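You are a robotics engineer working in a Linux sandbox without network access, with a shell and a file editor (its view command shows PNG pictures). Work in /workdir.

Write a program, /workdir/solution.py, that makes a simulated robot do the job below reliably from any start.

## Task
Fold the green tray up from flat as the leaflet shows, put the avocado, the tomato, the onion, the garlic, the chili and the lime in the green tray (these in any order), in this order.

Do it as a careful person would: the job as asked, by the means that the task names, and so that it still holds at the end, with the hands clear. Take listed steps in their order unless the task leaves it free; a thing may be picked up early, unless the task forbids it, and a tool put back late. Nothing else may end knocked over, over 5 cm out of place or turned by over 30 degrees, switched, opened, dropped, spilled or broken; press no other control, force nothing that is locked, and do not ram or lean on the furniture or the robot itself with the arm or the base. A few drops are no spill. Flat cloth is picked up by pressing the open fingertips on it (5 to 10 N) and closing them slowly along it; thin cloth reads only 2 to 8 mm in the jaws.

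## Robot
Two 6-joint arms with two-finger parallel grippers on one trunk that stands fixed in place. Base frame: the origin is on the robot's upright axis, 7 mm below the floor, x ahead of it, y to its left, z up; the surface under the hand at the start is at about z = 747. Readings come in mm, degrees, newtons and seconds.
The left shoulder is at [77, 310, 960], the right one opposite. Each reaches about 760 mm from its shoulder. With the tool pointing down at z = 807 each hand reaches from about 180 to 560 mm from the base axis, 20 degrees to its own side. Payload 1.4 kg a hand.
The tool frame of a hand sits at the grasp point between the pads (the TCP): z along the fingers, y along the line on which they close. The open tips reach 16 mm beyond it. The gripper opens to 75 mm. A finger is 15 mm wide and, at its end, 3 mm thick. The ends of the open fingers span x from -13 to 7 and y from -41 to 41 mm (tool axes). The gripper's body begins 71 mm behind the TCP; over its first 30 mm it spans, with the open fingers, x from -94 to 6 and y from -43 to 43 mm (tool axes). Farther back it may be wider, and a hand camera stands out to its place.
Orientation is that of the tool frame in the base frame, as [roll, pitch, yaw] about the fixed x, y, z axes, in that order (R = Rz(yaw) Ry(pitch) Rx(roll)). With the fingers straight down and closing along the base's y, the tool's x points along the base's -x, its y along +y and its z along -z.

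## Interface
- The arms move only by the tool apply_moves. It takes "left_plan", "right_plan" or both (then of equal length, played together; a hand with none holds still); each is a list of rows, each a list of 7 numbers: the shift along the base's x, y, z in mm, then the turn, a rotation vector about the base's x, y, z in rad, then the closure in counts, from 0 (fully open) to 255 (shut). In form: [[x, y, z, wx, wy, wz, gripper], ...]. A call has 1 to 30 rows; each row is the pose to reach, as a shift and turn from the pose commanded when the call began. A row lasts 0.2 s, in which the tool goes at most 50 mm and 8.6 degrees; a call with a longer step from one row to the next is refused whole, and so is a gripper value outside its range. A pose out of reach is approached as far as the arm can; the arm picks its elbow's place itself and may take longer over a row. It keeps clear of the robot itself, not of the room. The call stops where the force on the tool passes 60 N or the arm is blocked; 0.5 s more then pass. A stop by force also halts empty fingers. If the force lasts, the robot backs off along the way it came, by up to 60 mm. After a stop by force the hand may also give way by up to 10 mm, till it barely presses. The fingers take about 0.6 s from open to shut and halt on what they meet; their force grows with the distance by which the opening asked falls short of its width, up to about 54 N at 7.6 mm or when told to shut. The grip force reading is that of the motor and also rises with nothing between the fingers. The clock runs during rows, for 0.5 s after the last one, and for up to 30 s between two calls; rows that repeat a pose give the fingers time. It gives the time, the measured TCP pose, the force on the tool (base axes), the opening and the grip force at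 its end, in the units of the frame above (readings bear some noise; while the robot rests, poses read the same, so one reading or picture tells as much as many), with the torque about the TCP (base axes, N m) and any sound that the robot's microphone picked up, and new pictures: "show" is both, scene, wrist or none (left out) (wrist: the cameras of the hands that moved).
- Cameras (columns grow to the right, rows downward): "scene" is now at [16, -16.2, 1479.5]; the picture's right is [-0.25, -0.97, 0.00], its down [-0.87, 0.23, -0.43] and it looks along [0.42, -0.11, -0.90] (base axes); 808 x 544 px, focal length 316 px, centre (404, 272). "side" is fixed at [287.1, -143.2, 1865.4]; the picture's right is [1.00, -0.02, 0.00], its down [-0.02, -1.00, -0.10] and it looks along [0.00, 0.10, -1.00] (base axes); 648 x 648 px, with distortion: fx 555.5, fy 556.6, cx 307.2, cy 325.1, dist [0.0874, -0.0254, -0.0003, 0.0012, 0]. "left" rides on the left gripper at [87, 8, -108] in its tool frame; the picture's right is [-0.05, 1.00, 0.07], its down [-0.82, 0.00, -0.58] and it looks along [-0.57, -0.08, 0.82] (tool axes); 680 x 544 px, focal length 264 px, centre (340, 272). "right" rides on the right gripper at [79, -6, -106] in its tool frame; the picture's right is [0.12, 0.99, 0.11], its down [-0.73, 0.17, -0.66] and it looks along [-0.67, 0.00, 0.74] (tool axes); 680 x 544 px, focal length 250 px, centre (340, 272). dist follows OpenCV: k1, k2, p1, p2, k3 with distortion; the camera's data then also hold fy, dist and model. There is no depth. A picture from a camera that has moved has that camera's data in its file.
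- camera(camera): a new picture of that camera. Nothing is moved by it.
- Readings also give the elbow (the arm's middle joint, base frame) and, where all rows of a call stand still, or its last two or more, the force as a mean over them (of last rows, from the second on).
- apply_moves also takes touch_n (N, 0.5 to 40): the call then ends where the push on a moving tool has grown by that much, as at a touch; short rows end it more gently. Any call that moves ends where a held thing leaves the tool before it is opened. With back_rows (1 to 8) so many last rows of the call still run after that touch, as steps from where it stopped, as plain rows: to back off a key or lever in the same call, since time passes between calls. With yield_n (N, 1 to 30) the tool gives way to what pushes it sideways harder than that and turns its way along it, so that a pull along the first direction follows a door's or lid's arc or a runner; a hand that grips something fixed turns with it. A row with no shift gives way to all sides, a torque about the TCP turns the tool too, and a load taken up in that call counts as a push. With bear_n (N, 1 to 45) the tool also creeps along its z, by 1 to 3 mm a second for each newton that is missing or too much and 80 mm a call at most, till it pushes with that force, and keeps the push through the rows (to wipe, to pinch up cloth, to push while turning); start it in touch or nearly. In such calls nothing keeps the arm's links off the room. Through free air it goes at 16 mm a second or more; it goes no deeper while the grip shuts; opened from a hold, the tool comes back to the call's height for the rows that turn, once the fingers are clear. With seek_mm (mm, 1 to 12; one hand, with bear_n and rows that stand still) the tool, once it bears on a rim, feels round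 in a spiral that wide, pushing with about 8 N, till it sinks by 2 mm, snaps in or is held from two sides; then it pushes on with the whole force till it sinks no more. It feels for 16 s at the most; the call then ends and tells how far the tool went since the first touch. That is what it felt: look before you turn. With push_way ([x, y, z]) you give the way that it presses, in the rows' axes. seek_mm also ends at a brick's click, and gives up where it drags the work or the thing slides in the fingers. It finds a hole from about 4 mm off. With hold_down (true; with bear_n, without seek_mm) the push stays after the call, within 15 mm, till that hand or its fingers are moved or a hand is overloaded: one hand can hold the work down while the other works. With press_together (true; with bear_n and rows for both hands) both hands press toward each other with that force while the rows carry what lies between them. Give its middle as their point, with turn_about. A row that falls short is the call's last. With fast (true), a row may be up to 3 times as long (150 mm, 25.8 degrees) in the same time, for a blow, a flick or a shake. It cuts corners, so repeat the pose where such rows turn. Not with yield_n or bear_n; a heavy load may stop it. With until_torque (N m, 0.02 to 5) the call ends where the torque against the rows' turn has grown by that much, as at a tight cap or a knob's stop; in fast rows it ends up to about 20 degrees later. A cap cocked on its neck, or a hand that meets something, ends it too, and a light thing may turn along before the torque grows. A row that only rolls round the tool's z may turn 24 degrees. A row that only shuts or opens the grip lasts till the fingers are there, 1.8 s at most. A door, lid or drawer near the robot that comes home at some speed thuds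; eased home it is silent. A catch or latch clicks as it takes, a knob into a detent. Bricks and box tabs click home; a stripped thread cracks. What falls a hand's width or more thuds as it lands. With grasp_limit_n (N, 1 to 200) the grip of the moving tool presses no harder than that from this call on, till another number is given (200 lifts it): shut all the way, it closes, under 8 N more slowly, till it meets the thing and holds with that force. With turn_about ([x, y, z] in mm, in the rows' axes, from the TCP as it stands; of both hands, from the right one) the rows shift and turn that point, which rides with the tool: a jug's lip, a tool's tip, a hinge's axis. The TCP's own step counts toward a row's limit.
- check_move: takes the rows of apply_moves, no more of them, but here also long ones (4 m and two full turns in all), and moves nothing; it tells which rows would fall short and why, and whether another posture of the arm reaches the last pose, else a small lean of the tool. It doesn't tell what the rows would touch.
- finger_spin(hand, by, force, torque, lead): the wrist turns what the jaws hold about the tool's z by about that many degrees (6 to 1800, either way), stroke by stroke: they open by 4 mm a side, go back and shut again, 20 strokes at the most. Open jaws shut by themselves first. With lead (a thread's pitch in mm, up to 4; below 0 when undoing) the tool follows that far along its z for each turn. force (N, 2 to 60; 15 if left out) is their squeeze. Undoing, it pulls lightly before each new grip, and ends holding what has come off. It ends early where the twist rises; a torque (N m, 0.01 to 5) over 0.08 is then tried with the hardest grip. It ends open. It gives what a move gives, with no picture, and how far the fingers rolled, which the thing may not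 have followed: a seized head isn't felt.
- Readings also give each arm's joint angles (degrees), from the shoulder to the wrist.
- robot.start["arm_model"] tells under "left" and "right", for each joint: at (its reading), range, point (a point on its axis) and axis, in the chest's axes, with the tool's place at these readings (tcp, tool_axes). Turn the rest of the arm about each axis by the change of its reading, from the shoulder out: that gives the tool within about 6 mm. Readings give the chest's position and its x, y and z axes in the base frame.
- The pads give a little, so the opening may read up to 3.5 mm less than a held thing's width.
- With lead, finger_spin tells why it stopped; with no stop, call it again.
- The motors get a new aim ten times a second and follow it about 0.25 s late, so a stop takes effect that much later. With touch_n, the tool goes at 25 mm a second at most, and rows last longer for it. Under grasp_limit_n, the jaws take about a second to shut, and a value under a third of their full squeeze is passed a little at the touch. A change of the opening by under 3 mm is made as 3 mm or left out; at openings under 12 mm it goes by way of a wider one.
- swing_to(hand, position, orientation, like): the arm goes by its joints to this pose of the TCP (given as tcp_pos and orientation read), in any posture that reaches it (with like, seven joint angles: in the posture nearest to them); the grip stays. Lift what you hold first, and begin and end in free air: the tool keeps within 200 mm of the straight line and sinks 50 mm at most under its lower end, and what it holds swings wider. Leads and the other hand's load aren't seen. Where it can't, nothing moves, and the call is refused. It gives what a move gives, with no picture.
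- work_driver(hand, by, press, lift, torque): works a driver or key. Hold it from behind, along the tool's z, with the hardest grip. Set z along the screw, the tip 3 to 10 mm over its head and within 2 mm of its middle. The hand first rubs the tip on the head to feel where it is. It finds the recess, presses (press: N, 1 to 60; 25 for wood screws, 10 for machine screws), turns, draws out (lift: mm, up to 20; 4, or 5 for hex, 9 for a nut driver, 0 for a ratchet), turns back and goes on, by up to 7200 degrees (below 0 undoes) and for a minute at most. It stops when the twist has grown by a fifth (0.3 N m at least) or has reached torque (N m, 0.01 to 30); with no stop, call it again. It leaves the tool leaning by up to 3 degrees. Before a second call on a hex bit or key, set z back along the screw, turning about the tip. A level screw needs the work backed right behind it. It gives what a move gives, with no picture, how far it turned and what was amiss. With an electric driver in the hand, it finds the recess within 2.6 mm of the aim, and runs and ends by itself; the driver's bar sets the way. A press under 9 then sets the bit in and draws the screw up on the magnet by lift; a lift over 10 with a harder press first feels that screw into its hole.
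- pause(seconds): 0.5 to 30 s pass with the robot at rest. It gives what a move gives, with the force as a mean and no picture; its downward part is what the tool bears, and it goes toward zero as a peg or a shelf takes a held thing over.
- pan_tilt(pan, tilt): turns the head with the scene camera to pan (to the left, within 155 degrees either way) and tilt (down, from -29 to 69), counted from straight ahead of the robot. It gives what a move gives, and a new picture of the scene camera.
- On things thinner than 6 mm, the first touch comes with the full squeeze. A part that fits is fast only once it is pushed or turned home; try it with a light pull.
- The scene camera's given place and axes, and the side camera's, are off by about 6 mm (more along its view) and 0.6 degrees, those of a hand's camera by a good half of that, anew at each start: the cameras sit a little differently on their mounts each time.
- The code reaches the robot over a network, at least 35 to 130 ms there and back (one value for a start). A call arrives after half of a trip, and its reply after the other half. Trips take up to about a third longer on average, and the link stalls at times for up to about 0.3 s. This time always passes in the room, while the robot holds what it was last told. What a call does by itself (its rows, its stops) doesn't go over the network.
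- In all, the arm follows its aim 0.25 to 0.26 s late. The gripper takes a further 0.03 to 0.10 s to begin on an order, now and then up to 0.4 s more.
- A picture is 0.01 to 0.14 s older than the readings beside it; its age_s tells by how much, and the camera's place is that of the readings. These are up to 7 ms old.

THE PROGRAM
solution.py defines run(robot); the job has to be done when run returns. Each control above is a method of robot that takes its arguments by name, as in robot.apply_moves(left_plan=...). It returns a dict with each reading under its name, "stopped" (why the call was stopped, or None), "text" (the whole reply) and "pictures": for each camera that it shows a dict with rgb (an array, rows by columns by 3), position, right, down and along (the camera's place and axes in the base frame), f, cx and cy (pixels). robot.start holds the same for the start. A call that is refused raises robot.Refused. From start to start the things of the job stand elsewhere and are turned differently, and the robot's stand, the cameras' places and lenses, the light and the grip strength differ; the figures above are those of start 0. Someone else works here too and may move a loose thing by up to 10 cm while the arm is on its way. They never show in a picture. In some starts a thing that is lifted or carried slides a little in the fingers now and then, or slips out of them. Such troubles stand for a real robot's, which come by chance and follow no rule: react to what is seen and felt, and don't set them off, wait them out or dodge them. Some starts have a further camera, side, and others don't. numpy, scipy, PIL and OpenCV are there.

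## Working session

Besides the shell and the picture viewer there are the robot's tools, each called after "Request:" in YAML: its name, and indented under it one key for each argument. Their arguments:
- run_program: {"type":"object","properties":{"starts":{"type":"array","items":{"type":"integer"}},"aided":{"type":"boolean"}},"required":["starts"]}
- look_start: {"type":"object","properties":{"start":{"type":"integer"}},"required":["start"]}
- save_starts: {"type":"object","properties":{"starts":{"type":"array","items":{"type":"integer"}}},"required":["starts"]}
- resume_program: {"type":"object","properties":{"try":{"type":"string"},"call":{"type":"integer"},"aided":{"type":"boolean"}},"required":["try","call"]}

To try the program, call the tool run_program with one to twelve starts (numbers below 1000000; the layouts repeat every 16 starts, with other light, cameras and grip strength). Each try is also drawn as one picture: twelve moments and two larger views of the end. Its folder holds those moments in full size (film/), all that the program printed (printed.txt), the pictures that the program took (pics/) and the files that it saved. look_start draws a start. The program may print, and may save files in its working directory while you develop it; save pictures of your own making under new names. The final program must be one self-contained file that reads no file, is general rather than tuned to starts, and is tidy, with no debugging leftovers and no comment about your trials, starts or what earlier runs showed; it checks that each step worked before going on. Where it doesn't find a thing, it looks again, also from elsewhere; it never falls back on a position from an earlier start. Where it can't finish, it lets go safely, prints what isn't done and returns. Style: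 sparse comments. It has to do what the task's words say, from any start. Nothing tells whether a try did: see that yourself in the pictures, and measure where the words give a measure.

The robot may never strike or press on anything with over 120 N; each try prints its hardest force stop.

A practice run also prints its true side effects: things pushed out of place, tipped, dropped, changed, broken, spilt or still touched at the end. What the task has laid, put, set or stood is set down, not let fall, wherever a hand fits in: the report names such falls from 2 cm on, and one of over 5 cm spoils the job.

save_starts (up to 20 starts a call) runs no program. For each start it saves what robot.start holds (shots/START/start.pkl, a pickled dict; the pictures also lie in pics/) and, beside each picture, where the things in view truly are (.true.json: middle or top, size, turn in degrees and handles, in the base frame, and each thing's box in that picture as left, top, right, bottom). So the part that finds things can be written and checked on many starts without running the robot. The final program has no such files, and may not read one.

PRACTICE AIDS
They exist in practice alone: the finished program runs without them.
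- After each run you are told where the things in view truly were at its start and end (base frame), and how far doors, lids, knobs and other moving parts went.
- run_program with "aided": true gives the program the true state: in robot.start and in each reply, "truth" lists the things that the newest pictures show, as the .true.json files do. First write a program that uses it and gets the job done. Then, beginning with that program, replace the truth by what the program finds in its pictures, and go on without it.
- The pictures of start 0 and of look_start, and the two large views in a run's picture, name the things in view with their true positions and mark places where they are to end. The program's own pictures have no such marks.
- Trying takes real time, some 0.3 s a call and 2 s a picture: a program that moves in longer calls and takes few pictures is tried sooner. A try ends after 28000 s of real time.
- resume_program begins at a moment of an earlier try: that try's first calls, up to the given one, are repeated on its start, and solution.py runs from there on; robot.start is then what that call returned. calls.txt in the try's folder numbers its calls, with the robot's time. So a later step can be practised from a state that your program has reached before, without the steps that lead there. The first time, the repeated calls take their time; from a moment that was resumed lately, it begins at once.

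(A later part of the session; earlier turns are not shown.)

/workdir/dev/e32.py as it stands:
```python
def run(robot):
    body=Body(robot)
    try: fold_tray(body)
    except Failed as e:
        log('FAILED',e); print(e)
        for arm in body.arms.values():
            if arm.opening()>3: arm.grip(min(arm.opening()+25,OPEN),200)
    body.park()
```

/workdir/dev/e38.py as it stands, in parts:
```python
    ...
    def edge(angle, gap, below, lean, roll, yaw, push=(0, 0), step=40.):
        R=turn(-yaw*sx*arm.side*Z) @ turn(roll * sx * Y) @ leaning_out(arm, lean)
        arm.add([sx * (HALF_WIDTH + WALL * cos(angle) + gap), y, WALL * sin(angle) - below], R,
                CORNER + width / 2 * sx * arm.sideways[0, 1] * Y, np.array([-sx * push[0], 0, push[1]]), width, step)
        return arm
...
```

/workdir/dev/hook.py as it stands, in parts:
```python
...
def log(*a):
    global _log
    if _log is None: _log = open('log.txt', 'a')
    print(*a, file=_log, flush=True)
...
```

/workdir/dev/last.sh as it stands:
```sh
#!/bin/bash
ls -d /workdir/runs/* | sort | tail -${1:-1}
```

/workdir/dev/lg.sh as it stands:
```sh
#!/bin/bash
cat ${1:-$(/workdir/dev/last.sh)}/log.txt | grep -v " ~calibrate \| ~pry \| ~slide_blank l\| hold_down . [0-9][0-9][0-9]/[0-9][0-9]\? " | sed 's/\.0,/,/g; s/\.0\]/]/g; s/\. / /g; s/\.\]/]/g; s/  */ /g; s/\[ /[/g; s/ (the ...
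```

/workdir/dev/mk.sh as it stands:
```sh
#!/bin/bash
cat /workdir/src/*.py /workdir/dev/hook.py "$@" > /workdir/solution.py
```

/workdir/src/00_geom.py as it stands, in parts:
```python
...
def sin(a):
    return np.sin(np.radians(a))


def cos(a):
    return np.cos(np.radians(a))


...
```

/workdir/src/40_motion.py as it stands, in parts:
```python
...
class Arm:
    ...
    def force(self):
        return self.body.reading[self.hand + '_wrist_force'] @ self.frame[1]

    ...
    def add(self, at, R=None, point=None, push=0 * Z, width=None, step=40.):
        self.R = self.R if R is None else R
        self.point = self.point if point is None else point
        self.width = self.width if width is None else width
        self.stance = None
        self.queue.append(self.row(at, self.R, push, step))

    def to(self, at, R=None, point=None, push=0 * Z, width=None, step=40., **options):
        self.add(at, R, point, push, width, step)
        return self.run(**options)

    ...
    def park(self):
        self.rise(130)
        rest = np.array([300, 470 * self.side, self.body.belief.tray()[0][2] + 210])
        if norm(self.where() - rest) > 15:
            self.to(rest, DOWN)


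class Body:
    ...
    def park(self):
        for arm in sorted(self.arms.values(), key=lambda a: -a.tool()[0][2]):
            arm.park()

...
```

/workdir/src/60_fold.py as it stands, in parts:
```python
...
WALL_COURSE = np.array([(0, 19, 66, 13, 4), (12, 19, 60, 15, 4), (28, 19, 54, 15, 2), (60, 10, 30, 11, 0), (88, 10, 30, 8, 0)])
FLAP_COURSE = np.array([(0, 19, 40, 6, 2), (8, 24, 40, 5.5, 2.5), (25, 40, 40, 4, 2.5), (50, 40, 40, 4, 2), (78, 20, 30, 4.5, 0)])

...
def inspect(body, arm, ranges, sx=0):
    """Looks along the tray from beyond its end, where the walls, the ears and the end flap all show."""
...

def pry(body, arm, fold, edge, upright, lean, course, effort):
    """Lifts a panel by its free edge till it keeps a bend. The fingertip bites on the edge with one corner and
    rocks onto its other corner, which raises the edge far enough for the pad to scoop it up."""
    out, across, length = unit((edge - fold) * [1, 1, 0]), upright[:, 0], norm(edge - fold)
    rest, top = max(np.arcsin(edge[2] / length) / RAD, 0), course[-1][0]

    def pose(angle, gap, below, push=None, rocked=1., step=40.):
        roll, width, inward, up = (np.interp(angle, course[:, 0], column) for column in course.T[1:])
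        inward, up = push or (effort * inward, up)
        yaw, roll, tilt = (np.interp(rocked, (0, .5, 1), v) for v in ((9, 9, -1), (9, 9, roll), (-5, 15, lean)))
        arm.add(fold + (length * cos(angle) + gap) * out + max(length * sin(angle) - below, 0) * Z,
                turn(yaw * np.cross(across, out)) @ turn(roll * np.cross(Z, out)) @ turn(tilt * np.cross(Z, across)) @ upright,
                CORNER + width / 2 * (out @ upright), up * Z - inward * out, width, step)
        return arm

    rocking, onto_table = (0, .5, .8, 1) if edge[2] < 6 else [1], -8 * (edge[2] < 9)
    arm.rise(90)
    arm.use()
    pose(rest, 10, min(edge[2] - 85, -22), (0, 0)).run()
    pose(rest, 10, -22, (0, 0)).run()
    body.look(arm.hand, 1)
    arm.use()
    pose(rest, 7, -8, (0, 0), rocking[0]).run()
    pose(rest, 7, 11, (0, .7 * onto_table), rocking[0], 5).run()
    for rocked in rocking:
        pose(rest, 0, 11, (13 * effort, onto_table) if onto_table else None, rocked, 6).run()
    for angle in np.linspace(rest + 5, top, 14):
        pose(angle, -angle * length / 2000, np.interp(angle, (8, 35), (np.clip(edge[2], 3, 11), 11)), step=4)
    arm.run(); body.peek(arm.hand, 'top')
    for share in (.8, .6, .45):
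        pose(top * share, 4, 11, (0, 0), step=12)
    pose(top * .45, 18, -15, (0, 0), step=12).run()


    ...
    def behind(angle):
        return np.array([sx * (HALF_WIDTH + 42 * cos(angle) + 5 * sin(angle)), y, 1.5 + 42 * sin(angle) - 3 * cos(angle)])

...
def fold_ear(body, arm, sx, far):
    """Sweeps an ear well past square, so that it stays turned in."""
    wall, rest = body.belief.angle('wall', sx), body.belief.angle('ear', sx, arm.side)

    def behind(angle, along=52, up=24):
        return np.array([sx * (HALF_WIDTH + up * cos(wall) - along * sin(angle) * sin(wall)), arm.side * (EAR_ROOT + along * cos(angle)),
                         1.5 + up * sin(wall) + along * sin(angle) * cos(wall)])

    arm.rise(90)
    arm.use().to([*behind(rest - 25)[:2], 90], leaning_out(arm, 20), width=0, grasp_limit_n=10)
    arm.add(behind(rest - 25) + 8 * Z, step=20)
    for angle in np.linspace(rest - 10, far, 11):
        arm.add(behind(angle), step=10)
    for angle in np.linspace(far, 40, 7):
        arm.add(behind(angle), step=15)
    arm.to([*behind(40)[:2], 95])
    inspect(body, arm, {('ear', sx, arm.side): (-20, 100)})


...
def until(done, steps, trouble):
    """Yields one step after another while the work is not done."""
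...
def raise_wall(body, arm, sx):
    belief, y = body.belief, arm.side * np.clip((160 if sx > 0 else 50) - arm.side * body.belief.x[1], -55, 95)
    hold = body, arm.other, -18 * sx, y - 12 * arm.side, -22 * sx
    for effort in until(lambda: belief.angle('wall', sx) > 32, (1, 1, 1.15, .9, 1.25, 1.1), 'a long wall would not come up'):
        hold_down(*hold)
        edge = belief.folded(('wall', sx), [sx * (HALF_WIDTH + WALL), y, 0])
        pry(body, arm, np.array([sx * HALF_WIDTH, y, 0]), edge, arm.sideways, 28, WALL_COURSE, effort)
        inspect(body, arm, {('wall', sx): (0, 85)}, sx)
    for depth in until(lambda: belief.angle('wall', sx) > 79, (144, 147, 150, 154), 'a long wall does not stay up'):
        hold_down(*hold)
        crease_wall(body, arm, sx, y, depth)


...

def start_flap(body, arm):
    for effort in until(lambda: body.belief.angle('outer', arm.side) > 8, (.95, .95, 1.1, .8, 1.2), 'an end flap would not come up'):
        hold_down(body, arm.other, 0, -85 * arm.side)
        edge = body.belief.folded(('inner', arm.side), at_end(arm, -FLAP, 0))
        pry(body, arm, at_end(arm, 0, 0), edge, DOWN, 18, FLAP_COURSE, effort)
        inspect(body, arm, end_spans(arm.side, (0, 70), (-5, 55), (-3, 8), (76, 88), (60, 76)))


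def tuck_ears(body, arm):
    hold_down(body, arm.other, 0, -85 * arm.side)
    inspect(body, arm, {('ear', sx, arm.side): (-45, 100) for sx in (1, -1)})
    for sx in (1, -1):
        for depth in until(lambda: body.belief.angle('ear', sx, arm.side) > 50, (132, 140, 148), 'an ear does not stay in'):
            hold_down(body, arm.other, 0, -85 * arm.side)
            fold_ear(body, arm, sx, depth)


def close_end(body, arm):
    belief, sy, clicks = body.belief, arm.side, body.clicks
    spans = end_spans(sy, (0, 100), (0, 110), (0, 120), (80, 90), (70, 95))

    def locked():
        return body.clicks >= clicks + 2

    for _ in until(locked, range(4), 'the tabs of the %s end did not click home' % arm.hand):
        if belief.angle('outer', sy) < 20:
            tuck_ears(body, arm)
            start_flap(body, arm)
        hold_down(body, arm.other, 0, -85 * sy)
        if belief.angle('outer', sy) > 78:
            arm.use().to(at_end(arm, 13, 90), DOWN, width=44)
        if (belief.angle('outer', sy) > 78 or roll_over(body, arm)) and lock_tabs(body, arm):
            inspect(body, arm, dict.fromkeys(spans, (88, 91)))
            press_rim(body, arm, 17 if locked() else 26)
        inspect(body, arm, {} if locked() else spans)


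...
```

```bash
cd /workdir && python3 - <<'E'
p='src/60_fold.py'; s=open(p).read()
s=s.replace("def pry(body, arm, fold, edge, upright, lean, course, effort):","def pry(body, arm, fold, edge, upright, lean, course, effort, press):")
s=s.replace("""    rocking, onto_table = (0, .5, .8, 1) if edge[2] < 6 else [1], -8 * (edge[2] < 9)
""","""    rocking, low = (0, .5, .8, 1) if edge[2] < 6 else [1], edge[2] < 9
""")
s=s.replace("""    pose(rest, 7, 11, (0, .7 * onto_table), rocking[0], 5).run()
    for rocked in rocking:
        pose(rest, 0, 11, (13 * effort, onto_table) if onto_table else None, rocked, 6).run()
""","""    pose(rest, 7, 11, (0, -5 * low), rocking[0], 5).run()
    press -= np.clip(arm.force()[2] - 8.5, -3, 4)
    for rocked in rocking:
        pose(rest, 0, 11, (13 * effort, -press) if low else None, rocked, 6).run()
""")
s=s.replace("WALL_COURSE, effort)","WALL_COURSE, effort, 8)")
s=s.replace("""    for effort in until(lambda: body.belief.angle('outer', arm.side) > 8, (.95, .95, 1.1, .8, 1.2), 'an end flap would not come up'):""",
"""    for press in until(lambda: body.belief.angle('outer', arm.side) > 8, (5, 3, 7, 1, 5), 'an end flap would not come up'):""")
s=s.replace("FLAP_COURSE, effort)","FLAP_COURSE, .95, press)")
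s=s.replace("(50, 40, 40, 4, 2), (78, 20, 30, 4.5, 0)])","(50, 40, 40, 4, 2), (64, 30, 35, 4, 1)])")
s=s.replace("""    for angle in np.linspace(rest - 10, far, 11):
        arm.add(behind(angle), step=10)
    for angle in np.linspace(far, 40, 7):
        arm.add(behind(angle), step=15)
    arm.to([*behind(40)[:2], 95])
    inspect(body, arm, {('ear', sx, arm.side): (-20, 100)})""","""    for angle in [*np.linspace(rest - 10, far, 12), far, far]:
        arm.add(behind(angle), push=-2 * np.array([sx * cos(angle), arm.side * sin(angle), 0]), step=12)
    for angle in np.linspace(far, 50, 7):
        arm.add(behind(angle), step=15)
    arm.to([*behind(50)[:2], 95])
    inspect(body, arm, {('ear', sx, arm.side): (-20, 110)})""")
s=s.replace("> 50, (132, 140, 148)","> 72, (140, 150, 158)")
s=s.replace("""        if belief.angle('outer', sy) < 20:
            tuck_ears(body, arm)
            start_flap(body, arm)
""","""        start_flap(body, arm)
""")
s=s.replace("""    tuck_ears(body, arm)
    close_end(body, arm.other)
    close_end(body, arm)
""","""    for step in (tuck_ears, start_flap, close_end):
        step(body, arm)
        arm = arm.other
        step(body, arm)
""")
open(p,'w').write(s)
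E
cat > dev/e41.py <<'E'
SRC,AT='078_start1',140
def run(robot):
    body=Body(robot); arm=body.arms[-1]
    try:
        for step in (tuck_ears, start_flap, close_end):
            step(body, arm); arm = arm.other; step(body, arm)
    except Failed as e: log('FAILED',e)
    body.park()
E
dev/mk.sh dev/e41.py
```

```text
(no output)
```

Request:
resume_program:
  try: "078_start1"
  call: 140
  aided: true

```text
start 1: the program ran to its end; ended at 535 s after 163 calls; force stops 0; side effects: none; picture: runs/082_start1/film.png
truly, at the start (base frame, mm): green tray middle [446.0, 11.0, 746.0], turned -64.0 degrees; avocado middle [643.0, 235.0, 771.0], turned -98.0 degrees; green tray inside top [450.0, 13.0, 747.0], turned -64.0 degrees; tomato middle [520.0, -429.0, 763.0], turned -92.0 degrees; onion middle [410.0, -456.0, 769.0], turned 20.0 degrees; garlic middle [759.0, -372.0, 766.0], turned -17.0 degrees; chili middle [523.0, 235.0, 755.0], turned -115.0 degrees; lime middle [500.0, 404.0, 765.0], turned -1.0 degrees; green tray left inner wall middle [350.0, 208.0, 746.0], turned to 0.0 degrees (shut 90.0, open 0.0); green tray left wall top middle [363.0, 182.0, 746.0], turned to 0.0 degrees (shut 90.0, open 0.0); green tray left back ear middle [473.0, 212.0, 746.0], turned to 0.0 degrees (shut 90.0, open 0.0); green tray left outer wall middle [376.0, 155.0, 746.0], turned to 0.0 degrees (shut 90.0, open 0.0); green tray left front ear middle [272.0, 114.0, 746.0], turned to 0.0 degrees (shut 90.0, open 0.0); green tray right front ear middle [420.0, -190.0, 746.0], turned to 0.0 degrees (shut 90.0, open 0.0)
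truly, at the end (base frame, mm): green tray middle [387.0, -65.0, 746.0], turned -86.0 degrees; avocado middle [643.0, 235.0, 771.0], turned -98.0 degrees; green tray inside top [391.0, -65.0, 747.0], turned -86.0 degrees; tomato middle [520.0, -429.0, 763.0], turned -92.0 degrees; onion middle [410.0, -456.0, 769.0], turned 20.0 degrees; garlic middle [759.0, -372.0, 766.0], turned -17.0 degrees; chili middle [523.0, 235.0, 755.0], turned -115.0 degrees; lime middle [500.0, 404.0, 765.0], turned -1.0 degrees; green tray right wall top middle [397.0, -195.0, 799.0], turned to 90.5 degrees (shut 90.0, open 0.0); green tray right front ear middle [350.0, -198.0, 771.0], turned to 89.7 degrees (shut 90.0, open 0.0); green tray right outer wall middle [397.0, -198.0, 772.0], turned to 89.5 degrees (shut 90.0, open 0.0); green tray right inner wall middle [397.0, -191.0, 773.0], turned to 88.7 degrees (shut 90.0, open 0.0); green tray right back ear middle [445.0, -191.0, 771.0], turned to 89.7 degrees (shut 90.0, open 0.0); green tray left wall top middle [378.0, 65.0, 799.0], turned to 91.6 degrees (shut 90.0, open 0.0); green tray front wall middle [301.0, -72.0, 772.0], turned to 89.3 degrees (shut 90.0, open 0.0)
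truly, parts that move: green tray left inner wall turns from 90 (shut) to 0 (open) degrees: 0 at the start, 0 to 111.2 on the way, 87.6 at the end; green tray left wall top turns from 90 (shut) to 0 (open) degrees: 0 at the start, 0 to 98.3 on the way, 91.6 at the end; green tray left back ear turns from 90 (shut) to 0 (open) degrees: 0 at the start, -9.7 to 158.6 on the way, 89.7 at the end; green tray left outer wall turns from 90 (shut) to 0 (open) degrees: 0 at the start, 0 to 90 on the way, 89.5 at the end; green tray left front ear turns from 90 (shut) to 0 (open) degrees: 0 at the start, -16.2 to 149.9 on the way, 89.7 at the end; green tray right front ear turns from 90 (shut) to 0 (open) degrees: 0 at the start, -16.2 to 155 on the way, 89.7 at the end; green tray right inner wall turns from 90 (shut) to 0 (open) degrees: 0 at the start, 0 to 110.8 on the way, 88.7 at the end; green tray right wall top turns from 90 (shut) to 0 (open) degrees: 0 at the start, 0 to 98.9 on the way, 90.5 at the end
```

```bash
cd /workdir && dev/lg.sh | sed 's/ T\[[-0-9 ]*\]//'
```

```text
resumed /workdir/runs/078_start1/state2.pk 140
#153 tuck_ears r 358/9 rb-10 rf-5
#159 fold_ear r 316/13 rb82(82)
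#165 fold_ear r 278/13 B83 F84(82) rf81(80)
#176 tuck_ears l 347/0 lb-11 lf-5
#182 fold_ear l 297/6 lb82(83)
#188 fold_ear l 255/10 lf80(80)
#200 top l lb(84) Lo(62) Lt(8) Li(7) tip[1 170 93] w34 F[-2 2 1]
#204 start_flap l 269/9 B83 lb82 Lo27(28) Lt2(1) Li2(1) F82 lf80(80)
#225 top r rb(84) Ro(61) Rt(8) Ri(7) tip[1 -170 91] w34 F[2 -3 2]
#229 start_flap r 275/9 B82 rb82(82) F81 rf80 Ro27(27) Rt1(1) Ri2(1)
 #236 stopped in row 2 (right hand): the held thing left the tool
#250 close_end r 198/14 B89 rb90 Lo27(20) F88 rf90(90) Ro89(90) Rt90(80) Ri90(100)
 #254 heard: click, click
#260 close_end r 199/10 Lo27(20) Rt90(91) Ri90(89)
#288 close_end l 192/0 B89 lb90 Lo89(90) Lt90(78) Li90(101) F89 lf90
 #292 heard: click, click
#298 close_end l 195/0 Lt90(92) Li90(88)
```

```bash
cd /workdir && dev/mk.sh dev/e32.py
```

```text
(no output)
```

Request:
run_program:
  starts: [2,4,5,7,10,11,14,9]
  aided: true

```text
start 2: the program ran to its end; ended at 515 s after 289 calls; force stops 0; side effects: none; picture: runs/083_start2/film.png
truly, at the start (base frame, mm): green tray middle [333.0, 113.0, 732.0], turned -84.0 degrees; avocado middle [451.0, 402.0, 758.0], turned -3.0 degrees; green tray inside top [337.0, 114.0, 733.0], turned -84.0 degrees; tomato middle [592.0, -202.0, 750.0], turned -70.0 degrees; onion middle [442.0, -235.0, 758.0], turned 167.0 degrees; garlic middle [426.0, -323.0, 752.0], turned -28.0 degrees; chili middle [333.0, 551.0, 741.0], turned 34.0 degrees; lime middle [361.0, 417.0, 753.0], turned -49.0 degrees; green tray left outer wall middle [316.0, 273.0, 732.0], turned to 0.0 degrees (shut 90.0, open 0.0); green tray left wall top middle [313.0, 302.0, 732.0], turned to 0.0 degrees (shut 90.0, open 0.0); green tray left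 inner wall middle [310.0, 331.0, 732.0], turned to 0.0 degrees (shut 90.0, open 0.0); green tray left back ear middle [427.0, 293.0, 732.0], turned to 0.0 degrees (shut 90.0, open 0.0); green tray left front ear middle [204.0, 270.0, 732.0], turned to 0.0 degrees (shut 90.0, open 0.0); green tray back wall middle [446.0, 125.0, 732.0], turned to 0.0 degrees (shut 90.0, open 0.0); green tray front wall middle [221.0, 101.0, 732.0], turned to 0.0 degrees (shut 90.0, open 0.0); green tray right outer wall middle [350.0, -46.0, 732.0], turned to 0.0 degrees (shut 90.0, open 0.0)
truly, at the end (base frame, mm): green tray middle [379.0, 68.0, 732.0], turned -88.0 degrees; avocado middle [451.0, 402.0, 758.0], turned -3.0 degrees; green tray inside top [383.0, 68.0, 733.0], turned -88.0 degrees; tomato middle [592.0, -202.0, 750.0], turned -70.0 degrees; onion middle [442.0, -235.0, 758.0], turned 167.0 degrees; garlic middle [426.0, -323.0, 752.0], turned -28.0 degrees; chili middle [333.0, 551.0, 741.0], turned 34.0 degrees; lime middle [361.0, 417.0, 753.0], turned -49.0 degrees; green tray left wall top middle [374.0, 198.0, 785.0], turned to 89.1 degrees (shut 90.0, open 0.0); green tray left front ear middle [327.0, 196.0, 758.0], turned to 89.7 degrees (shut 90.0, open 0.0); green tray left outer wall middle [374.0, 201.0, 758.0], turned to 89.5 degrees (shut 90.0, open 0.0); green tray left inner wall middle [374.0, 194.0, 759.0], turned to 90.1 degrees (shut 90.0, open 0.0); green tray left back ear middle [422.0, 200.0, 758.0], turned to 89.7 degrees (shut 90.0, open 0.0); green tray right wall top middle [383.0, -62.0, 785.0], turned to 89.4 degrees (shut 90.0, open 0.0)
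truly, parts that move: green tray left outer wall turns from 90 (shut) to 0 (open) degrees: 0 at the start, 0 to 91.2 on the way, 89.5 at the end; green tray left wall top turns from 90 (shut) to 0 (open) degrees: 0 at the start, 0 to 98.4 on the way, 89.1 at the end; green tray left inner wall turns from 90 (shut) to 0 (open) degrees: 0 at the start, 0 to 110.1 on the way, 90.1 at the end; green tray left back ear turns from 90 (shut) to 0 (open) degrees: 0 at the start, -21.1 to 159.7 on the way, 89.7 at the end; green tray left front ear turns from 90 (shut) to 0 (open) degrees: 0 at the start, -15.9 to 156.2 on the way, 89.7 at the end; green tray back wall turns from 90 (shut) to 0 (open) degrees: 0 at the start, 0 to 143.8 on the way, 89.3 at the end; green tray front wall turns from 90 (shut) to 0 (open) degrees: 0 at the start, 0 to 141.9 on the way, 89.3 at the end; green tray right outer wall turns from 90 (shut) to 0 (open) degrees: 0 at the start, 0 to 90.2 on the way, 89.5 at the end

start 4: the program ran to its end; ended at 411 s after 221 calls; force stops 1, the hardest at 60 N; side effects: none; picture: runs/083_start4/film.png
truly, at the start (base frame, mm): green tray middle [331.0, 140.0, 746.0], turned -53.0 degrees; avocado middle [529.0, 498.0, 771.0], turned 78.0 degrees; green tray inside top [335.0, 142.0, 748.0], turned -53.0 degrees; tomato middle [549.0, -182.0, 764.0], turned -92.0 degrees; onion middle [644.0, -305.0, 772.0], turned 61.0 degrees; garlic middle [343.0, -215.0, 766.0], turned -149.0 degrees; chili middle [297.0, 494.0, 756.0], turned 114.0 degrees; lime middle [399.0, 489.0, 768.0], turned -35.0 degrees; green tray right front ear middle [342.0, -63.0, 746.0], turned to 0.0 degrees (shut 90.0, open 0.0); green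 tray front wall middle [240.0, 72.0, 746.0], turned to 0.0 degrees (shut 90.0, open 0.0); green tray right outer wall middle [427.0, 11.0, 746.0], turned to 0.0 degrees (shut 90.0, open 0.0); green tray right wall top middle [444.0, -13.0, 746.0], turned to 0.0 degrees (shut 90.0, open 0.0); green tray right inner wall middle [462.0, -37.0, 746.0], turned to 0.0 degrees (shut 90.0, open 0.0); green tray left inner wall middle [201.0, 316.0, 746.0], turned to 0.0 degrees (shut 90.0, open 0.0); green tray left back ear middle [320.0, 342.0, 746.0], turned to 0.0 degrees (shut 90.0, open 0.0); green tray left wall top middle [218.0, 292.0, 746.0], turned to 0.0 degrees (shut 90.0, open 0.0)
truly, at the end (base frame, mm): green tray middle [375.0, 58.0, 746.0], turned -85.0 degrees; avocado middle [529.0, 498.0, 771.0], turned 78.0 degrees; green tray inside top [379.0, 59.0, 748.0], turned -85.0 degrees; tomato middle [549.0, -182.0, 764.0], turned -92.0 degrees; onion middle [644.0, -305.0, 772.0], turned 61.0 degrees; garlic middle [343.0, -215.0, 766.0], turned -149.0 degrees; chili middle [297.0, 494.0, 756.0], turned 114.0 degrees; lime middle [399.0, 489.0, 768.0], turned -35.0 degrees; green tray left wall top middle [359.0, 224.0, 790.0], turned to 56.1 degrees (shut 90.0, open 0.0); green tray left inner wall middle [362.0, 199.0, 801.0], turned to 56.4 degrees (shut 90.0, open 0.0); green tray left outer wall middle [361.0, 208.0, 767.0], turned to 49.4 degrees (shut 90.0, open 0.0); green tray left front ear middle [313.0, 188.0, 775.0], turned to 83.3 degrees (shut 90.0, open 0.0); green tray left back ear middle [412.0, 196.0, 774.0], turned to 84.3 degrees (shut 90.0, open 0.0); green tray right inner wall middle [394.0, -150.0, 786.0], turned to 1.3 degrees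 (shut 90.0, open 0.0); green tray right wall top middle [392.0, -125.0, 771.0], turned to 1.2 degrees (shut 90.0, open 0.0); green tray right front ear middle [337.0, -82.0, 775.0], turned to 80.1 degrees (shut 90.0, open 0.0)
truly, parts that move: green tray right front ear turns from 90 (shut) to 0 (open) degrees: 0 at the start, -15.9 to 153.9 on the way, 80.1 at the end; green tray front wall turns from 90 (shut) to 0 (open) degrees: 0 at the start, 0 to 141.9 on the way, 84.7 at the end; green tray right outer wall turns from 90 (shut) to 0 (open) degrees: 0 at the start, 0 to 60.5 on the way, 26.4 at the end; green tray right wall top turns from 90 (shut) to 0 (open) degrees: 0 at the start, 0 to 10.2 on the way, 1.2 at the end; green tray right inner wall turns from 90 (shut) to 0 (open) degrees: 0 at the start, 0 to 9.1 on the way, 1.3 at the end; green tray left inner wall turns from 90 (shut) to 0 (open) degrees: 0 at the start, 0 to 110.8 on the way, 56.4 at the end; green tray left back ear turns from 90 (shut) to 0 (open) degrees: 0 at the start, -21 to 158.6 on the way, 84.3 at the end; green tray left wall top turns from 90 (shut) to 0 (open) degrees: 0 at the start, 0 to 98.5 on the way, 56.1 at the end
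the left arm was stopped: stopped in row 2 (right hand): the force on the tool passed its limit at 60 N (the readings are from after the stop); the commanded pose is now the measured one

start 5: the program ran to its end; ended at 405 s after 223 calls; force stops 0; side effects: none; picture: runs/083_start5/film.png
truly, at the start (base frame, mm): green tray middle [444.0, 46.0, 738.0], turned 75.0 degrees; avocado middle [274.0, 443.0, 765.0], turned 54.0 degrees; green tray inside top [440.0, 47.0, 740.0], turned 75.0 degrees; tomato middle [691.0, -188.0, 757.0], turned -44.0 degrees; onion middle [778.0, -310.0, 765.0], turned 145.0 degrees; garlic middle [543.0, -276.0, 759.0], turned -124.0 degrees; chili middle [344.0, 343.0, 748.0], turned -121.0 degrees; lime middle [560.0, 506.0, 758.0], turned 15.0 degrees; green tray right back ear middle [379.0, 237.0, 738.0], turned to 0.0 degrees (shut 90.0, open 0.0); green tray back wall middle [334.0, 74.0, 738.0], turned to 0.0 degrees (shut 90.0, open 0.0); green tray right outer wall middle [484.0, 200.0, 738.0], turned to 0.0 degrees (shut 90.0, open 0.0); green tray right wall top middle [492.0, 229.0, 738.0], turned to 0.0 degrees (shut 90.0, open 0.0); green tray right inner wall middle [499.0, 258.0, 738.0], turned to 0.0 degrees (shut 90.0, open 0.0); green tray right front ear middle [595.0, 181.0, 738.0], turned to 0.0 degrees (shut 90.0, open 0.0); green tray left inner wall middle [389.0, -167.0, 738.0], turned to 0.0 degrees (shut 90.0, open 0.0); green tray front wall middle [553.0, 17.0, 738.0], turned to 0.0 degrees (shut 90.0, open 0.0)
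truly, at the end (base frame, mm): green tray middle [403.0, 46.0, 738.0], turned 88.0 degrees; avocado middle [274.0, 443.0, 765.0], turned 54.0 degrees; green tray inside top [399.0, 46.0, 740.0], turned 88.0 degrees; tomato middle [691.0, -188.0, 757.0], turned -44.0 degrees; onion middle [778.0, -310.0, 765.0], turned 145.0 degrees; garlic middle [543.0, -276.0, 759.0], turned -124.0 degrees; chili middle [344.0, 343.0, 748.0], turned -121.0 degrees; lime middle [560.0, 506.0, 758.0], turned 15.0 degrees; green tray right inner wall middle [410.0, 265.0, 739.0], turned to -0.0 degrees (shut 90.0, open 0.0); green tray right back ear middle [317.0, 218.0, 763.0], turned to -0.8 degrees (shut 90.0, open 0.0); green tray right wall top middle [409.0, 236.0, 739.0], turned to 0.0 degrees (shut 90.0, open 0.0); green tray right outer wall middle [408.0, 206.0, 739.0], turned to 0.1 degrees (shut 90.0, open 0.0); green tray left inner wall middle [396.0, -173.0, 739.0], turned to -0.0 degrees (shut 90.0, open 0.0); green tray right front ear middle [520.0, 212.0, 739.0], turned to 0.0 degrees (shut 90.0, open 0.0); green tray left back ear middle [306.0, -120.0, 763.0], turned to -0.8 degrees (shut 90.0, open 0.0); green tray left wall top middle [397.0, -144.0, 739.0], turned to 0.0 degrees (shut 90.0, open 0.0)
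truly, parts that move: green tray right back ear turns from 90 (shut) to 0 (open) degrees: 0 at the start, -10.4 to 0 on the way, -0.8 at the end; green tray back wall turns from 90 (shut) to 0 (open) degrees: 0 at the start, 0 to 139.7 on the way, 80.9 at the end; green tray right outer wall turns from 90 (shut) to 0 (open) degrees: 0 at the start, 0 to 0.1 on the way, 0.1 at the end; green tray right wall top turns from 90 (shut) to 0 (open) degrees: 0 at the start, 0 to 0.1 on the way, 0 at the end; green tray right inner wall turns from 90 (shut) to 0 (open) degrees: 0 at the start, 0 to 0 on the way, -0 at the end; green tray right front ear turns from 90 (shut) to 0 (open) degrees: 0 at the start, 0 to 0 on the way, 0 at the end; green tray left inner wall turns from 90 (shut) to 0 (open) degrees: 0 at the start, 0 to 0 on the way, -0 at the end; green tray front wall turns from 90 (shut) to 0 (open) degrees: 0 at the start, 0 to 0 on the way, 0 at the end
a long wall would not come up

start 7: the program ran to its end; ended at 642 s after 356 calls; force stops 0; side effects: none; picture: runs/083_start7/film.png
truly, at the start (base frame, mm): green tray middle [497.0, -57.0, 742.0], turned -93.0 degrees; avocado middle [633.0, 425.0, 768.0], turned -23.0 degrees; green tray inside top [501.0, -58.0, 743.0], turned -93.0 degrees; tomato middle [533.0, -403.0, 761.0], turned -107.0 degrees; onion middle [358.0, -442.0, 767.0], turned -68.0 degrees; garlic middle [367.0, -357.0, 762.0], turned -166.0 degrees; chili middle [453.0, 284.0, 751.0], turned 117.0 degrees; lime middle [572.0, 285.0, 763.0], turned 24.0 degrees; green tray right front ear middle [376.0, -220.0, 742.0], turned to 0.0 degrees (shut 90.0, open 0.0); green tray front wall middle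 [384.0, -51.0, 742.0], turned to 0.0 degrees (shut 90.0, open 0.0); green tray right outer wall middle [488.0, -217.0, 742.0], turned to 0.0 degrees (shut 90.0, open 0.0); green tray right wall top middle [486.0, -247.0, 742.0], turned to 0.0 degrees (shut 90.0, open 0.0); green tray right inner wall middle [484.0, -276.0, 742.0], turned to 0.0 degrees (shut 90.0, open 0.0); green tray left front ear middle [395.0, 118.0, 742.0], turned to 0.0 degrees (shut 90.0, open 0.0); green tray right back ear middle [599.0, -233.0, 742.0], turned to 0.0 degrees (shut 90.0, open 0.0); green tray left outer wall middle [506.0, 102.0, 742.0], turned to 0.0 degrees (shut 90.0, open 0.0)
truly, at the end (base frame, mm): green tray middle [374.0, -33.0, 742.0], turned -97.0 degrees; avocado middle [633.0, 425.0, 768.0], turned -23.0 degrees; green tray inside top [378.0, -34.0, 743.0], turned -97.0 degrees; tomato middle [533.0, -403.0, 761.0], turned -107.0 degrees; onion middle [358.0, -442.0, 767.0], turned -68.0 degrees; garlic middle [367.0, -357.0, 762.0], turned -166.0 degrees; chili middle [453.0, 284.0, 751.0], turned 117.0 degrees; lime middle [572.0, 285.0, 763.0], turned 24.0 degrees; green tray right wall top middle [358.0, -162.0, 795.0], turned to 90.0 degrees (shut 90.0, open 0.0); green tray right outer wall middle [357.0, -166.0, 768.0], turned to 89.5 degrees (shut 90.0, open 0.0); green tray left inner wall middle [401.0, 182.0, 764.0], turned to 0.4 degrees (shut 90.0, open 0.0); green tray right inner wall middle [358.0, -158.0, 768.0], turned to 89.3 degrees (shut 90.0, open 0.0); green tray right back ear middle [405.0, -168.0, 767.0], turned to 89.7 degrees (shut 90.0, open 0.0); green tray left wall top middle [397.0, 153.0, 756.0], turned to 0.2 degrees (shut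 90.0, open 0.0); green tray left front ear middle [342.0, 113.0, 769.0], turned to 73.5 degrees (shut 90.0, open 0.0); green tray left outer wall middle [394.0, 125.0, 749.0], turned to 15.1 degrees (shut 90.0, open 0.0)
truly, parts that move: green tray right front ear turns from 90 (shut) to 0 (open) degrees: 0 at the start, -11.7 to 148.6 on the way, 89.7 at the end; green tray front wall turns from 90 (shut) to 0 (open) degrees: 0 at the start, -0.1 to 140.3 on the way, 87.3 at the end; green tray right outer wall turns from 90 (shut) to 0 (open) degrees: 0 at the start, 0 to 90.8 on the way, 89.5 at the end; green tray right wall top turns from 90 (shut) to 0 (open) degrees: 0 at the start, -0.1 to 98.4 on the way, 90 at the end; green tray right inner wall turns from 90 (shut) to 0 (open) degrees: 0 at the start, 0 to 111.2 on the way, 89.3 at the end; green tray left front ear turns from 90 (shut) to 0 (open) degrees: 0 at the start, -11.7 to 108.8 on the way, 73.5 at the end; green tray right back ear turns from 90 (shut) to 0 (open) degrees: 0 at the start, -27.9 to 155.8 on the way, 89.7 at the end; green tray left outer wall turns from 90 (shut) to 0 (open) degrees: 0 at the start, 0 to 60.7 on the way, 15.1 at the end
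the tabs of the left end did not click home

start 10: the program ran to its end; ended at 546 s after 302 calls; force stops 0; side effects: none; picture: runs/083_start10/film.png
truly, at the start (base frame, mm): green tray middle [402.0, 30.0, 750.0], turned 86.0 degrees; avocado middle [606.0, 376.0, 776.0], turned -167.0 degrees; green tray inside top [398.0, 30.0, 751.0], turned 86.0 degrees; tomato middle [584.0, -265.0, 771.0], turned -143.0 degrees; onion middle [479.0, -236.0, 776.0], turned -64.0 degrees; garlic middle [785.0, -288.0, 770.0], turned -114.0 degrees; chili middle [340.0, 423.0, 759.0], turned 67.0 degrees; lime middle [604.0, 471.0, 769.0], turned 18.0 degrees; green tray left inner wall middle [387.0, -189.0, 750.0], turned to 0.0 degrees (shut 90.0, open 0.0); green tray left wall top middle [389.0, -160.0, 750.0], turned to 0.0 degrees (shut 90.0, open 0.0); green tray left back ear middle [279.0, -132.0, 750.0], turned to 0.0 degrees (shut 90.0, open 0.0); green tray left outer wall middle [391.0, -130.0, 750.0], turned to 0.0 degrees (shut 90.0, open 0.0); green tray right back ear middle [302.0, 206.0, 750.0], turned to 0.0 degrees (shut 90.0, open 0.0); green tray right inner wall middle [417.0, 248.0, 750.0], turned to 0.0 degrees (shut 90.0, open 0.0); green tray right wall top middle [415.0, 219.0, 750.0], turned to 0.0 degrees (shut 90.0, open 0.0); green tray left front ear middle [502.0, -147.0, 750.0], turned to 0.0 degrees (shut 90.0, open 0.0)
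truly, at the end (base frame, mm): green tray middle [377.0, 61.0, 750.0], turned 94.0 degrees; avocado middle [606.0, 376.0, 776.0], turned -167.0 degrees; green tray inside top [373.0, 60.0, 751.0], turned 94.0 degrees; tomato middle [584.0, -265.0, 771.0], turned -143.0 degrees; onion middle [479.0, -236.0, 776.0], turned -64.0 degrees; garlic middle [785.0, -288.0, 770.0], turned -114.0 degrees; chili middle [340.0, 423.0, 759.0], turned 67.0 degrees; lime middle [604.0, 471.0, 769.0], turned 18.0 degrees; green tray right wall top middle [367.0, 191.0, 803.0], turned to 89.7 degrees (shut 90.0, open 0.0); green tray right back ear middle [320.0, 187.0, 776.0], turned to 89.7 degrees (shut 90.0, open 0.0); green tray right outer wall middle [367.0, 194.0, 777.0], turned to 89.5 degrees (shut 90.0, open 0.0); green tray right inner wall middle [367.0, 187.0, 777.0], turned to 89.6 degrees (shut 90.0, open 0.0); green tray right front ear middle [415.0, 194.0, 776.0], turned to 89.7 degrees (shut 90.0, open 0.0); green tray left wall top middle [387.0, -69.0, 803.0], turned to 89.3 degrees (shut 90.0, open 0.0); green tray left back ear middle [339.0, -73.0, 776.0], turned to 89.7 degrees (shut 90.0, open 0.0)
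truly, parts that move: green tray left inner wall turns from 90 (shut) to 0 (open) degrees: 0 at the start, 0 to 111.5 on the way, 89.9 at the end; green tray left wall top turns from 90 (shut) to 0 (open) degrees: 0 at the start, 0 to 98.6 on the way, 89.3 at the end; green tray left back ear turns from 90 (shut) to 0 (open) degrees: 0 at the start, -17.7 to 153.6 on the way, 89.7 at the end; green tray left outer wall turns from 90 (shut) to 0 (open) degrees: 0 at the start, 0 to 90 on the way, 89.5 at the end; green tray right back ear turns from 90 (shut) to 0 (open) degrees: 0 at the start, -17.7 to 156.2 on the way, 89.7 at the end; green tray right inner wall turns from 90 (shut) to 0 (open) degrees: 0 at the start, 0 to 110.4 on the way, 89.6 at the end; green tray right wall top turns from 90 (shut) to 0 (open) degrees: 0 at the start, 0 to 98.8 on the way, 89.7 at the end; green tray left front ear turns from 90 (shut) to 0 (open) degrees: 0 at the start, -13.1 to 159.2 on the way, 89.7 at the end

start 11: the program ran to its end; ended at 549 s after 300 calls; force stops 0; side effects: none; picture: runs/083_start11/film.png
truly, at the start (base frame, mm): green tray middle [491.0, -193.0, 741.0], turned -112.0 degrees; avocado middle [617.0, 340.0, 766.0], turned -32.0 degrees; green tray inside top [495.0, -195.0, 743.0], turned -112.0 degrees; tomato middle [658.0, -465.0, 759.0], turned -143.0 degrees; onion middle [430.0, -574.0, 765.0], turned -21.0 degrees; garlic middle [320.0, -458.0, 761.0], turned -77.0 degrees; chili middle [595.0, 117.0, 750.0], turned -97.0 degrees; lime middle [513.0, 175.0, 763.0], turned -7.0 degrees; green tray right front ear middle [323.0, -307.0, 741.0], turned to 0.0 degrees (shut 90.0, open 0.0); green tray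 front wall middle [386.0, -150.0, 741.0], turned to 0.0 degrees (shut 90.0, open 0.0); green tray right outer wall middle [430.0, -341.0, 741.0], turned to 0.0 degrees (shut 90.0, open 0.0); green tray right wall top middle [419.0, -369.0, 741.0], turned to 0.0 degrees (shut 90.0, open 0.0); green tray right inner wall middle [407.0, -396.0, 741.0], turned to 0.0 degrees (shut 90.0, open 0.0); green tray right back ear middle [530.0, -392.0, 741.0], turned to 0.0 degrees (shut 90.0, open 0.0); green tray left front ear middle [452.0, 6.0, 741.0], turned to 0.0 degrees (shut 90.0, open 0.0); green tray back wall middle [595.0, -236.0, 741.0], turned to 0.0 degrees (shut 90.0, open 0.0)
truly, at the end (base frame, mm): green tray middle [390.0, -121.0, 741.0], turned -84.0 degrees; avocado middle [617.0, 340.0, 766.0], turned -32.0 degrees; green tray inside top [394.0, -120.0, 743.0], turned -84.0 degrees; tomato middle [658.0, -465.0, 759.0], turned -143.0 degrees; onion middle [430.0, -574.0, 765.0], turned -21.0 degrees; garlic middle [320.0, -458.0, 761.0], turned -77.0 degrees; chili middle [595.0, 117.0, 750.0], turned -97.0 degrees; lime middle [513.0, 175.0, 763.0], turned -7.0 degrees; green tray right wall top middle [403.0, -250.0, 794.0], turned to 89.2 degrees (shut 90.0, open 0.0); green tray right front ear middle [356.0, -255.0, 767.0], turned to 89.7 degrees (shut 90.0, open 0.0); green tray right outer wall middle [403.0, -253.0, 768.0], turned to 89.5 degrees (shut 90.0, open 0.0); green tray right inner wall middle [403.0, -246.0, 768.0], turned to 90.0 degrees (shut 90.0, open 0.0); green tray right back ear middle [450.0, -245.0, 767.0], turned to 89.7 degrees (shut 90.0, open 0.0); green tray front wall middle [304.0, -129.0, 768.0], turned to 89.3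 degrees (shut 90.0, open 0.0); green tray back wall middle [476.0, -112.0, 768.0], turned to 89.3 degrees (shut 90.0, open 0.0)
truly, parts that move: green tray right front ear turns from 90 (shut) to 0 (open) degrees: 0 at the start, -8.8 to 154.1 on the way, 89.7 at the end; green tray front wall turns from 90 (shut) to 0 (open) degrees: 0 at the start, 0 to 138.9 on the way, 89.3 at the end; green tray right outer wall turns from 90 (shut) to 0 (open) degrees: 0 at the start, 0 to 92.1 on the way, 89.5 at the end; green tray right wall top turns from 90 (shut) to 0 (open) degrees: 0 at the start, 0 to 98.9 on the way, 89.2 at the end; green tray right inner wall turns from 90 (shut) to 0 (open) degrees: 0 at the start, 0 to 109.9 on the way, 90 at the end; green tray right back ear turns from 90 (shut) to 0 (open) degrees: 0 at the start, -23.8 to 162.2 on the way, 89.7 at the end; green tray left front ear turns from 90 (shut) to 0 (open) degrees: 0 at the start, -8.8 to 150.6 on the way, 89.7 at the end; green tray back wall turns from 90 (shut) to 0 (open) degrees: 0 at the start, 0 to 144.8 on the way, 89.3 at the end

start 14: the program ran to its end; ended at 661 s after 356 calls; force stops 0; side effects: none; picture: runs/083_start14/film.png
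truly, at the start (base frame, mm): green tray middle [386.0, 158.0, 740.0], turned -77.0 degrees; avocado middle [454.0, 430.0, 767.0], turned -67.0 degrees; green tray inside top [390.0, 159.0, 742.0], turned -77.0 degrees; tomato middle [542.0, -159.0, 759.0], turned -47.0 degrees; onion middle [663.0, -125.0, 767.0], turned -133.0 degrees; garlic middle [289.0, -248.0, 760.0], turned -166.0 degrees; chili middle [280.0, 477.0, 749.0], turned 175.0 degrees; lime middle [375.0, 521.0, 761.0], turned 5.0 degrees; green tray left outer wall middle [349.0, 314.0, 740.0], turned to 0.0 degrees (shut 90.0, open 0.0); green tray left wall top middle [342.0, 343.0, 740.0], turned to 0.0 degrees (shut 90.0, open 0.0); green tray left inner wall middle [335.0, 371.0, 740.0], turned to 0.0 degrees (shut 90.0, open 0.0); green tray left front ear middle [238.0, 297.0, 740.0], turned to 0.0 degrees (shut 90.0, open 0.0); green tray left back ear middle [456.0, 349.0, 740.0], turned to 0.0 degrees (shut 90.0, open 0.0); green tray front wall middle [276.0, 132.0, 740.0], turned to 0.0 degrees (shut 90.0, open 0.0); green tray back wall middle [496.0, 184.0, 740.0], turned to 0.0 degrees (shut 90.0, open 0.0); green tray right outer wall middle [423.0, 3.0, 740.0], turned to 0.0 degrees (shut 90.0, open 0.0)
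truly, at the end (base frame, mm): green tray middle [378.0, 75.0, 740.0], turned -83.0 degrees; avocado middle [454.0, 430.0, 767.0], turned -67.0 degrees; green tray inside top [382.0, 75.0, 742.0], turned -83.0 degrees; tomato middle [542.0, -159.0, 759.0], turned -47.0 degrees; onion middle [663.0, -125.0, 767.0], turned -133.0 degrees; garlic middle [289.0, -248.0, 760.0], turned -166.0 degrees; chili middle [280.0, 477.0, 749.0], turned 175.0 degrees; lime middle [375.0, 521.0, 761.0], turned 5.0 degrees; green tray left wall top middle [363.0, 204.0, 793.0], turned to 90.1 degrees (shut 90.0, open 0.0); green tray left outer wall middle [363.0, 207.0, 767.0], turned to 89.5 degrees (shut 90.0, open 0.0); green tray left front ear middle [316.0, 198.0, 766.0], turned to 89.7 degrees (shut 90.0, open 0.0); green tray left inner wall middle [364.0, 200.0, 767.0], turned to 89.1 degrees (shut 90.0, open 0.0); green tray left back ear middle [410.0, 209.0, 766.0], turned to 89.7 degrees (shut 90.0, open 0.0); green tray front wall middle [292.0, 65.0, 767.0], turned to 89.2 degrees (shut 90.0, open 0.0)
truly, parts that move: green tray left outer wall turns from 90 (shut) to 0 (open) degrees: 0 at the start, 0 to 91.1 on the way, 89.5 at the end; green tray left wall top turns from 90 (shut) to 0 (open) degrees: 0 at the start, -0.1 to 98.4 on the way, 90.1 at the end; green tray left inner wall turns from 90 (shut) to 0 (open) degrees: 0 at the start, 0 to 109.4 on the way, 89.1 at the end; green tray left front ear turns from 90 (shut) to 0 (open) degrees: 0 at the start, -16 to 124.1 on the way, 89.7 at the end; green tray left back ear turns from 90 (shut) to 0 (open) degrees: 0 at the start, -22.5 to 165.4 on the way, 89.7 at the end; green tray front wall turns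 from 90 (shut) to 0 (open) degrees: 0 at the start, 0 to 141.9 on the way, 89.2 at the end; green tray back wall turns from 90 (shut) to 0 (open) degrees: 0 at the start, 0 to 144.3 on the way, 89.2 at the end; green tray right outer wall turns from 90 (shut) to 0 (open) degrees: 0 at the start, 0 to 90 on the way, 89.5 at the end

start 9: the program ran to its end; ended at 520 s after 280 calls; force stops 0; side effects: none; picture: runs/083_start9/film.png
truly, at the start (base frame, mm): green tray middle [453.0, -19.0, 737.0], turned 67.0 degrees; avocado middle [601.0, 372.0, 764.0], turned 5.0 degrees; green tray inside top [449.0, -17.0, 739.0], turned 67.0 degrees; tomato middle [575.0, -273.0, 756.0], turned -47.0 degrees; onion middle [377.0, -303.0, 761.0], turned -3.0 degrees; garlic middle [545.0, -384.0, 757.0], turned -143.0 degrees; chili middle [432.0, 322.0, 746.0], turned 115.0 degrees; lime middle [529.0, 518.0, 758.0], turned -32.0 degrees; green tray left back ear middle [285.0, -132.0, 737.0], turned to 0.0 degrees (shut 90.0, open 0.0); green tray left outer wall middle [391.0, -166.0, 737.0], turned to 0.0 degrees (shut 90.0, open 0.0); green tray left wall top middle [380.0, -194.0, 737.0], turned to 0.0 degrees (shut 90.0, open 0.0); green tray left inner wall middle [369.0, -221.0, 737.0], turned to 0.0 degrees (shut 90.0, open 0.0); green tray back wall middle [348.0, 25.0, 737.0], turned to 0.0 degrees (shut 90.0, open 0.0); green tray left front ear middle [491.0, -218.0, 737.0], turned to 0.0 degrees (shut 90.0, open 0.0); green tray front wall middle [557.0, -62.0, 737.0], turned to 0.0 degrees (shut 90.0, open 0.0); green tray right back ear middle [414.0, 180.0, 737.0], turned to 0.0 degrees (shut 90.0, open 0.0)
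truly, at the end (base frame, mm): green tray middle [389.0, 13.0, 737.0], turned 90.0 degrees; avocado middle [601.0, 372.0, 764.0], turned 5.0 degrees; green tray inside top [385.0, 13.0, 739.0], turned 90.0 degrees; tomato middle [575.0, -273.0, 756.0], turned -47.0 degrees; onion middle [377.0, -303.0, 761.0], turned -3.0 degrees; garlic middle [545.0, -384.0, 757.0], turned -143.0 degrees; chili middle [432.0, 322.0, 746.0], turned 115.0 degrees; lime middle [529.0, 518.0, 758.0], turned -32.0 degrees; green tray right wall top middle [389.0, 143.0, 791.0], turned to 86.0 degrees (shut 90.0, open 0.0); green tray right back ear middle [341.0, 143.0, 763.0], turned to 89.7 degrees (shut 90.0, open 0.0); green tray right outer wall middle [389.0, 146.0, 764.0], turned to 89.5 degrees (shut 90.0, open 0.0); green tray right inner wall middle [389.0, 139.0, 765.0], turned to 93.2 degrees (shut 90.0, open 0.0); green tray left wall top middle [389.0, -118.0, 790.0], turned to 90.1 degrees (shut 90.0, open 0.0); green tray left back ear middle [341.0, -117.0, 763.0], turned to 89.7 degrees (shut 90.0, open 0.0); green tray right front ear middle [436.0, 143.0, 763.0], turned to 89.7 degrees (shut 90.0, open 0.0); green tray left outer wall middle [389.0, -121.0, 764.0], turned to 89.5 degrees (shut 90.0, open 0.0)
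truly, parts that move: green tray left back ear turns from 90 (shut) to 0 (open) degrees: 0 at the start, -1 to 155 on the way, 89.7 at the end; green tray left outer wall turns from 90 (shut) to 0 (open) degrees: 0 at the start, 0 to 90.2 on the way, 89.5 at the end; green tray left wall top turns from 90 (shut) to 0 (open) degrees: 0 at the start, 0 to 98.6 on the way, 90.1 at the end; green tray left inner wall turns from 90 (shut) to 0 (open) degrees: 0 at the start, 0 to 110.4 on the way, 89.1 at the end; green tray back wall turns from 90 (shut) to 0 (open) degrees: 0 at the start, -0.1 to 140.9 on the way, 89.4 at the end; green tray left front ear turns from 90 (shut) to 0 (open) degrees: 0 at the start, -8.3 to 158.2 on the way, 89.7 at the end; green tray front wall turns from 90 (shut) to 0 (open) degrees: 0 at the start, 0 to 143.8 on the way, 89.4 at the end; green tray right back ear turns from 90 (shut) to 0 (open) degrees: 0 at the start, -13.1 to 153.8 on the way, 89.7 at the end
```

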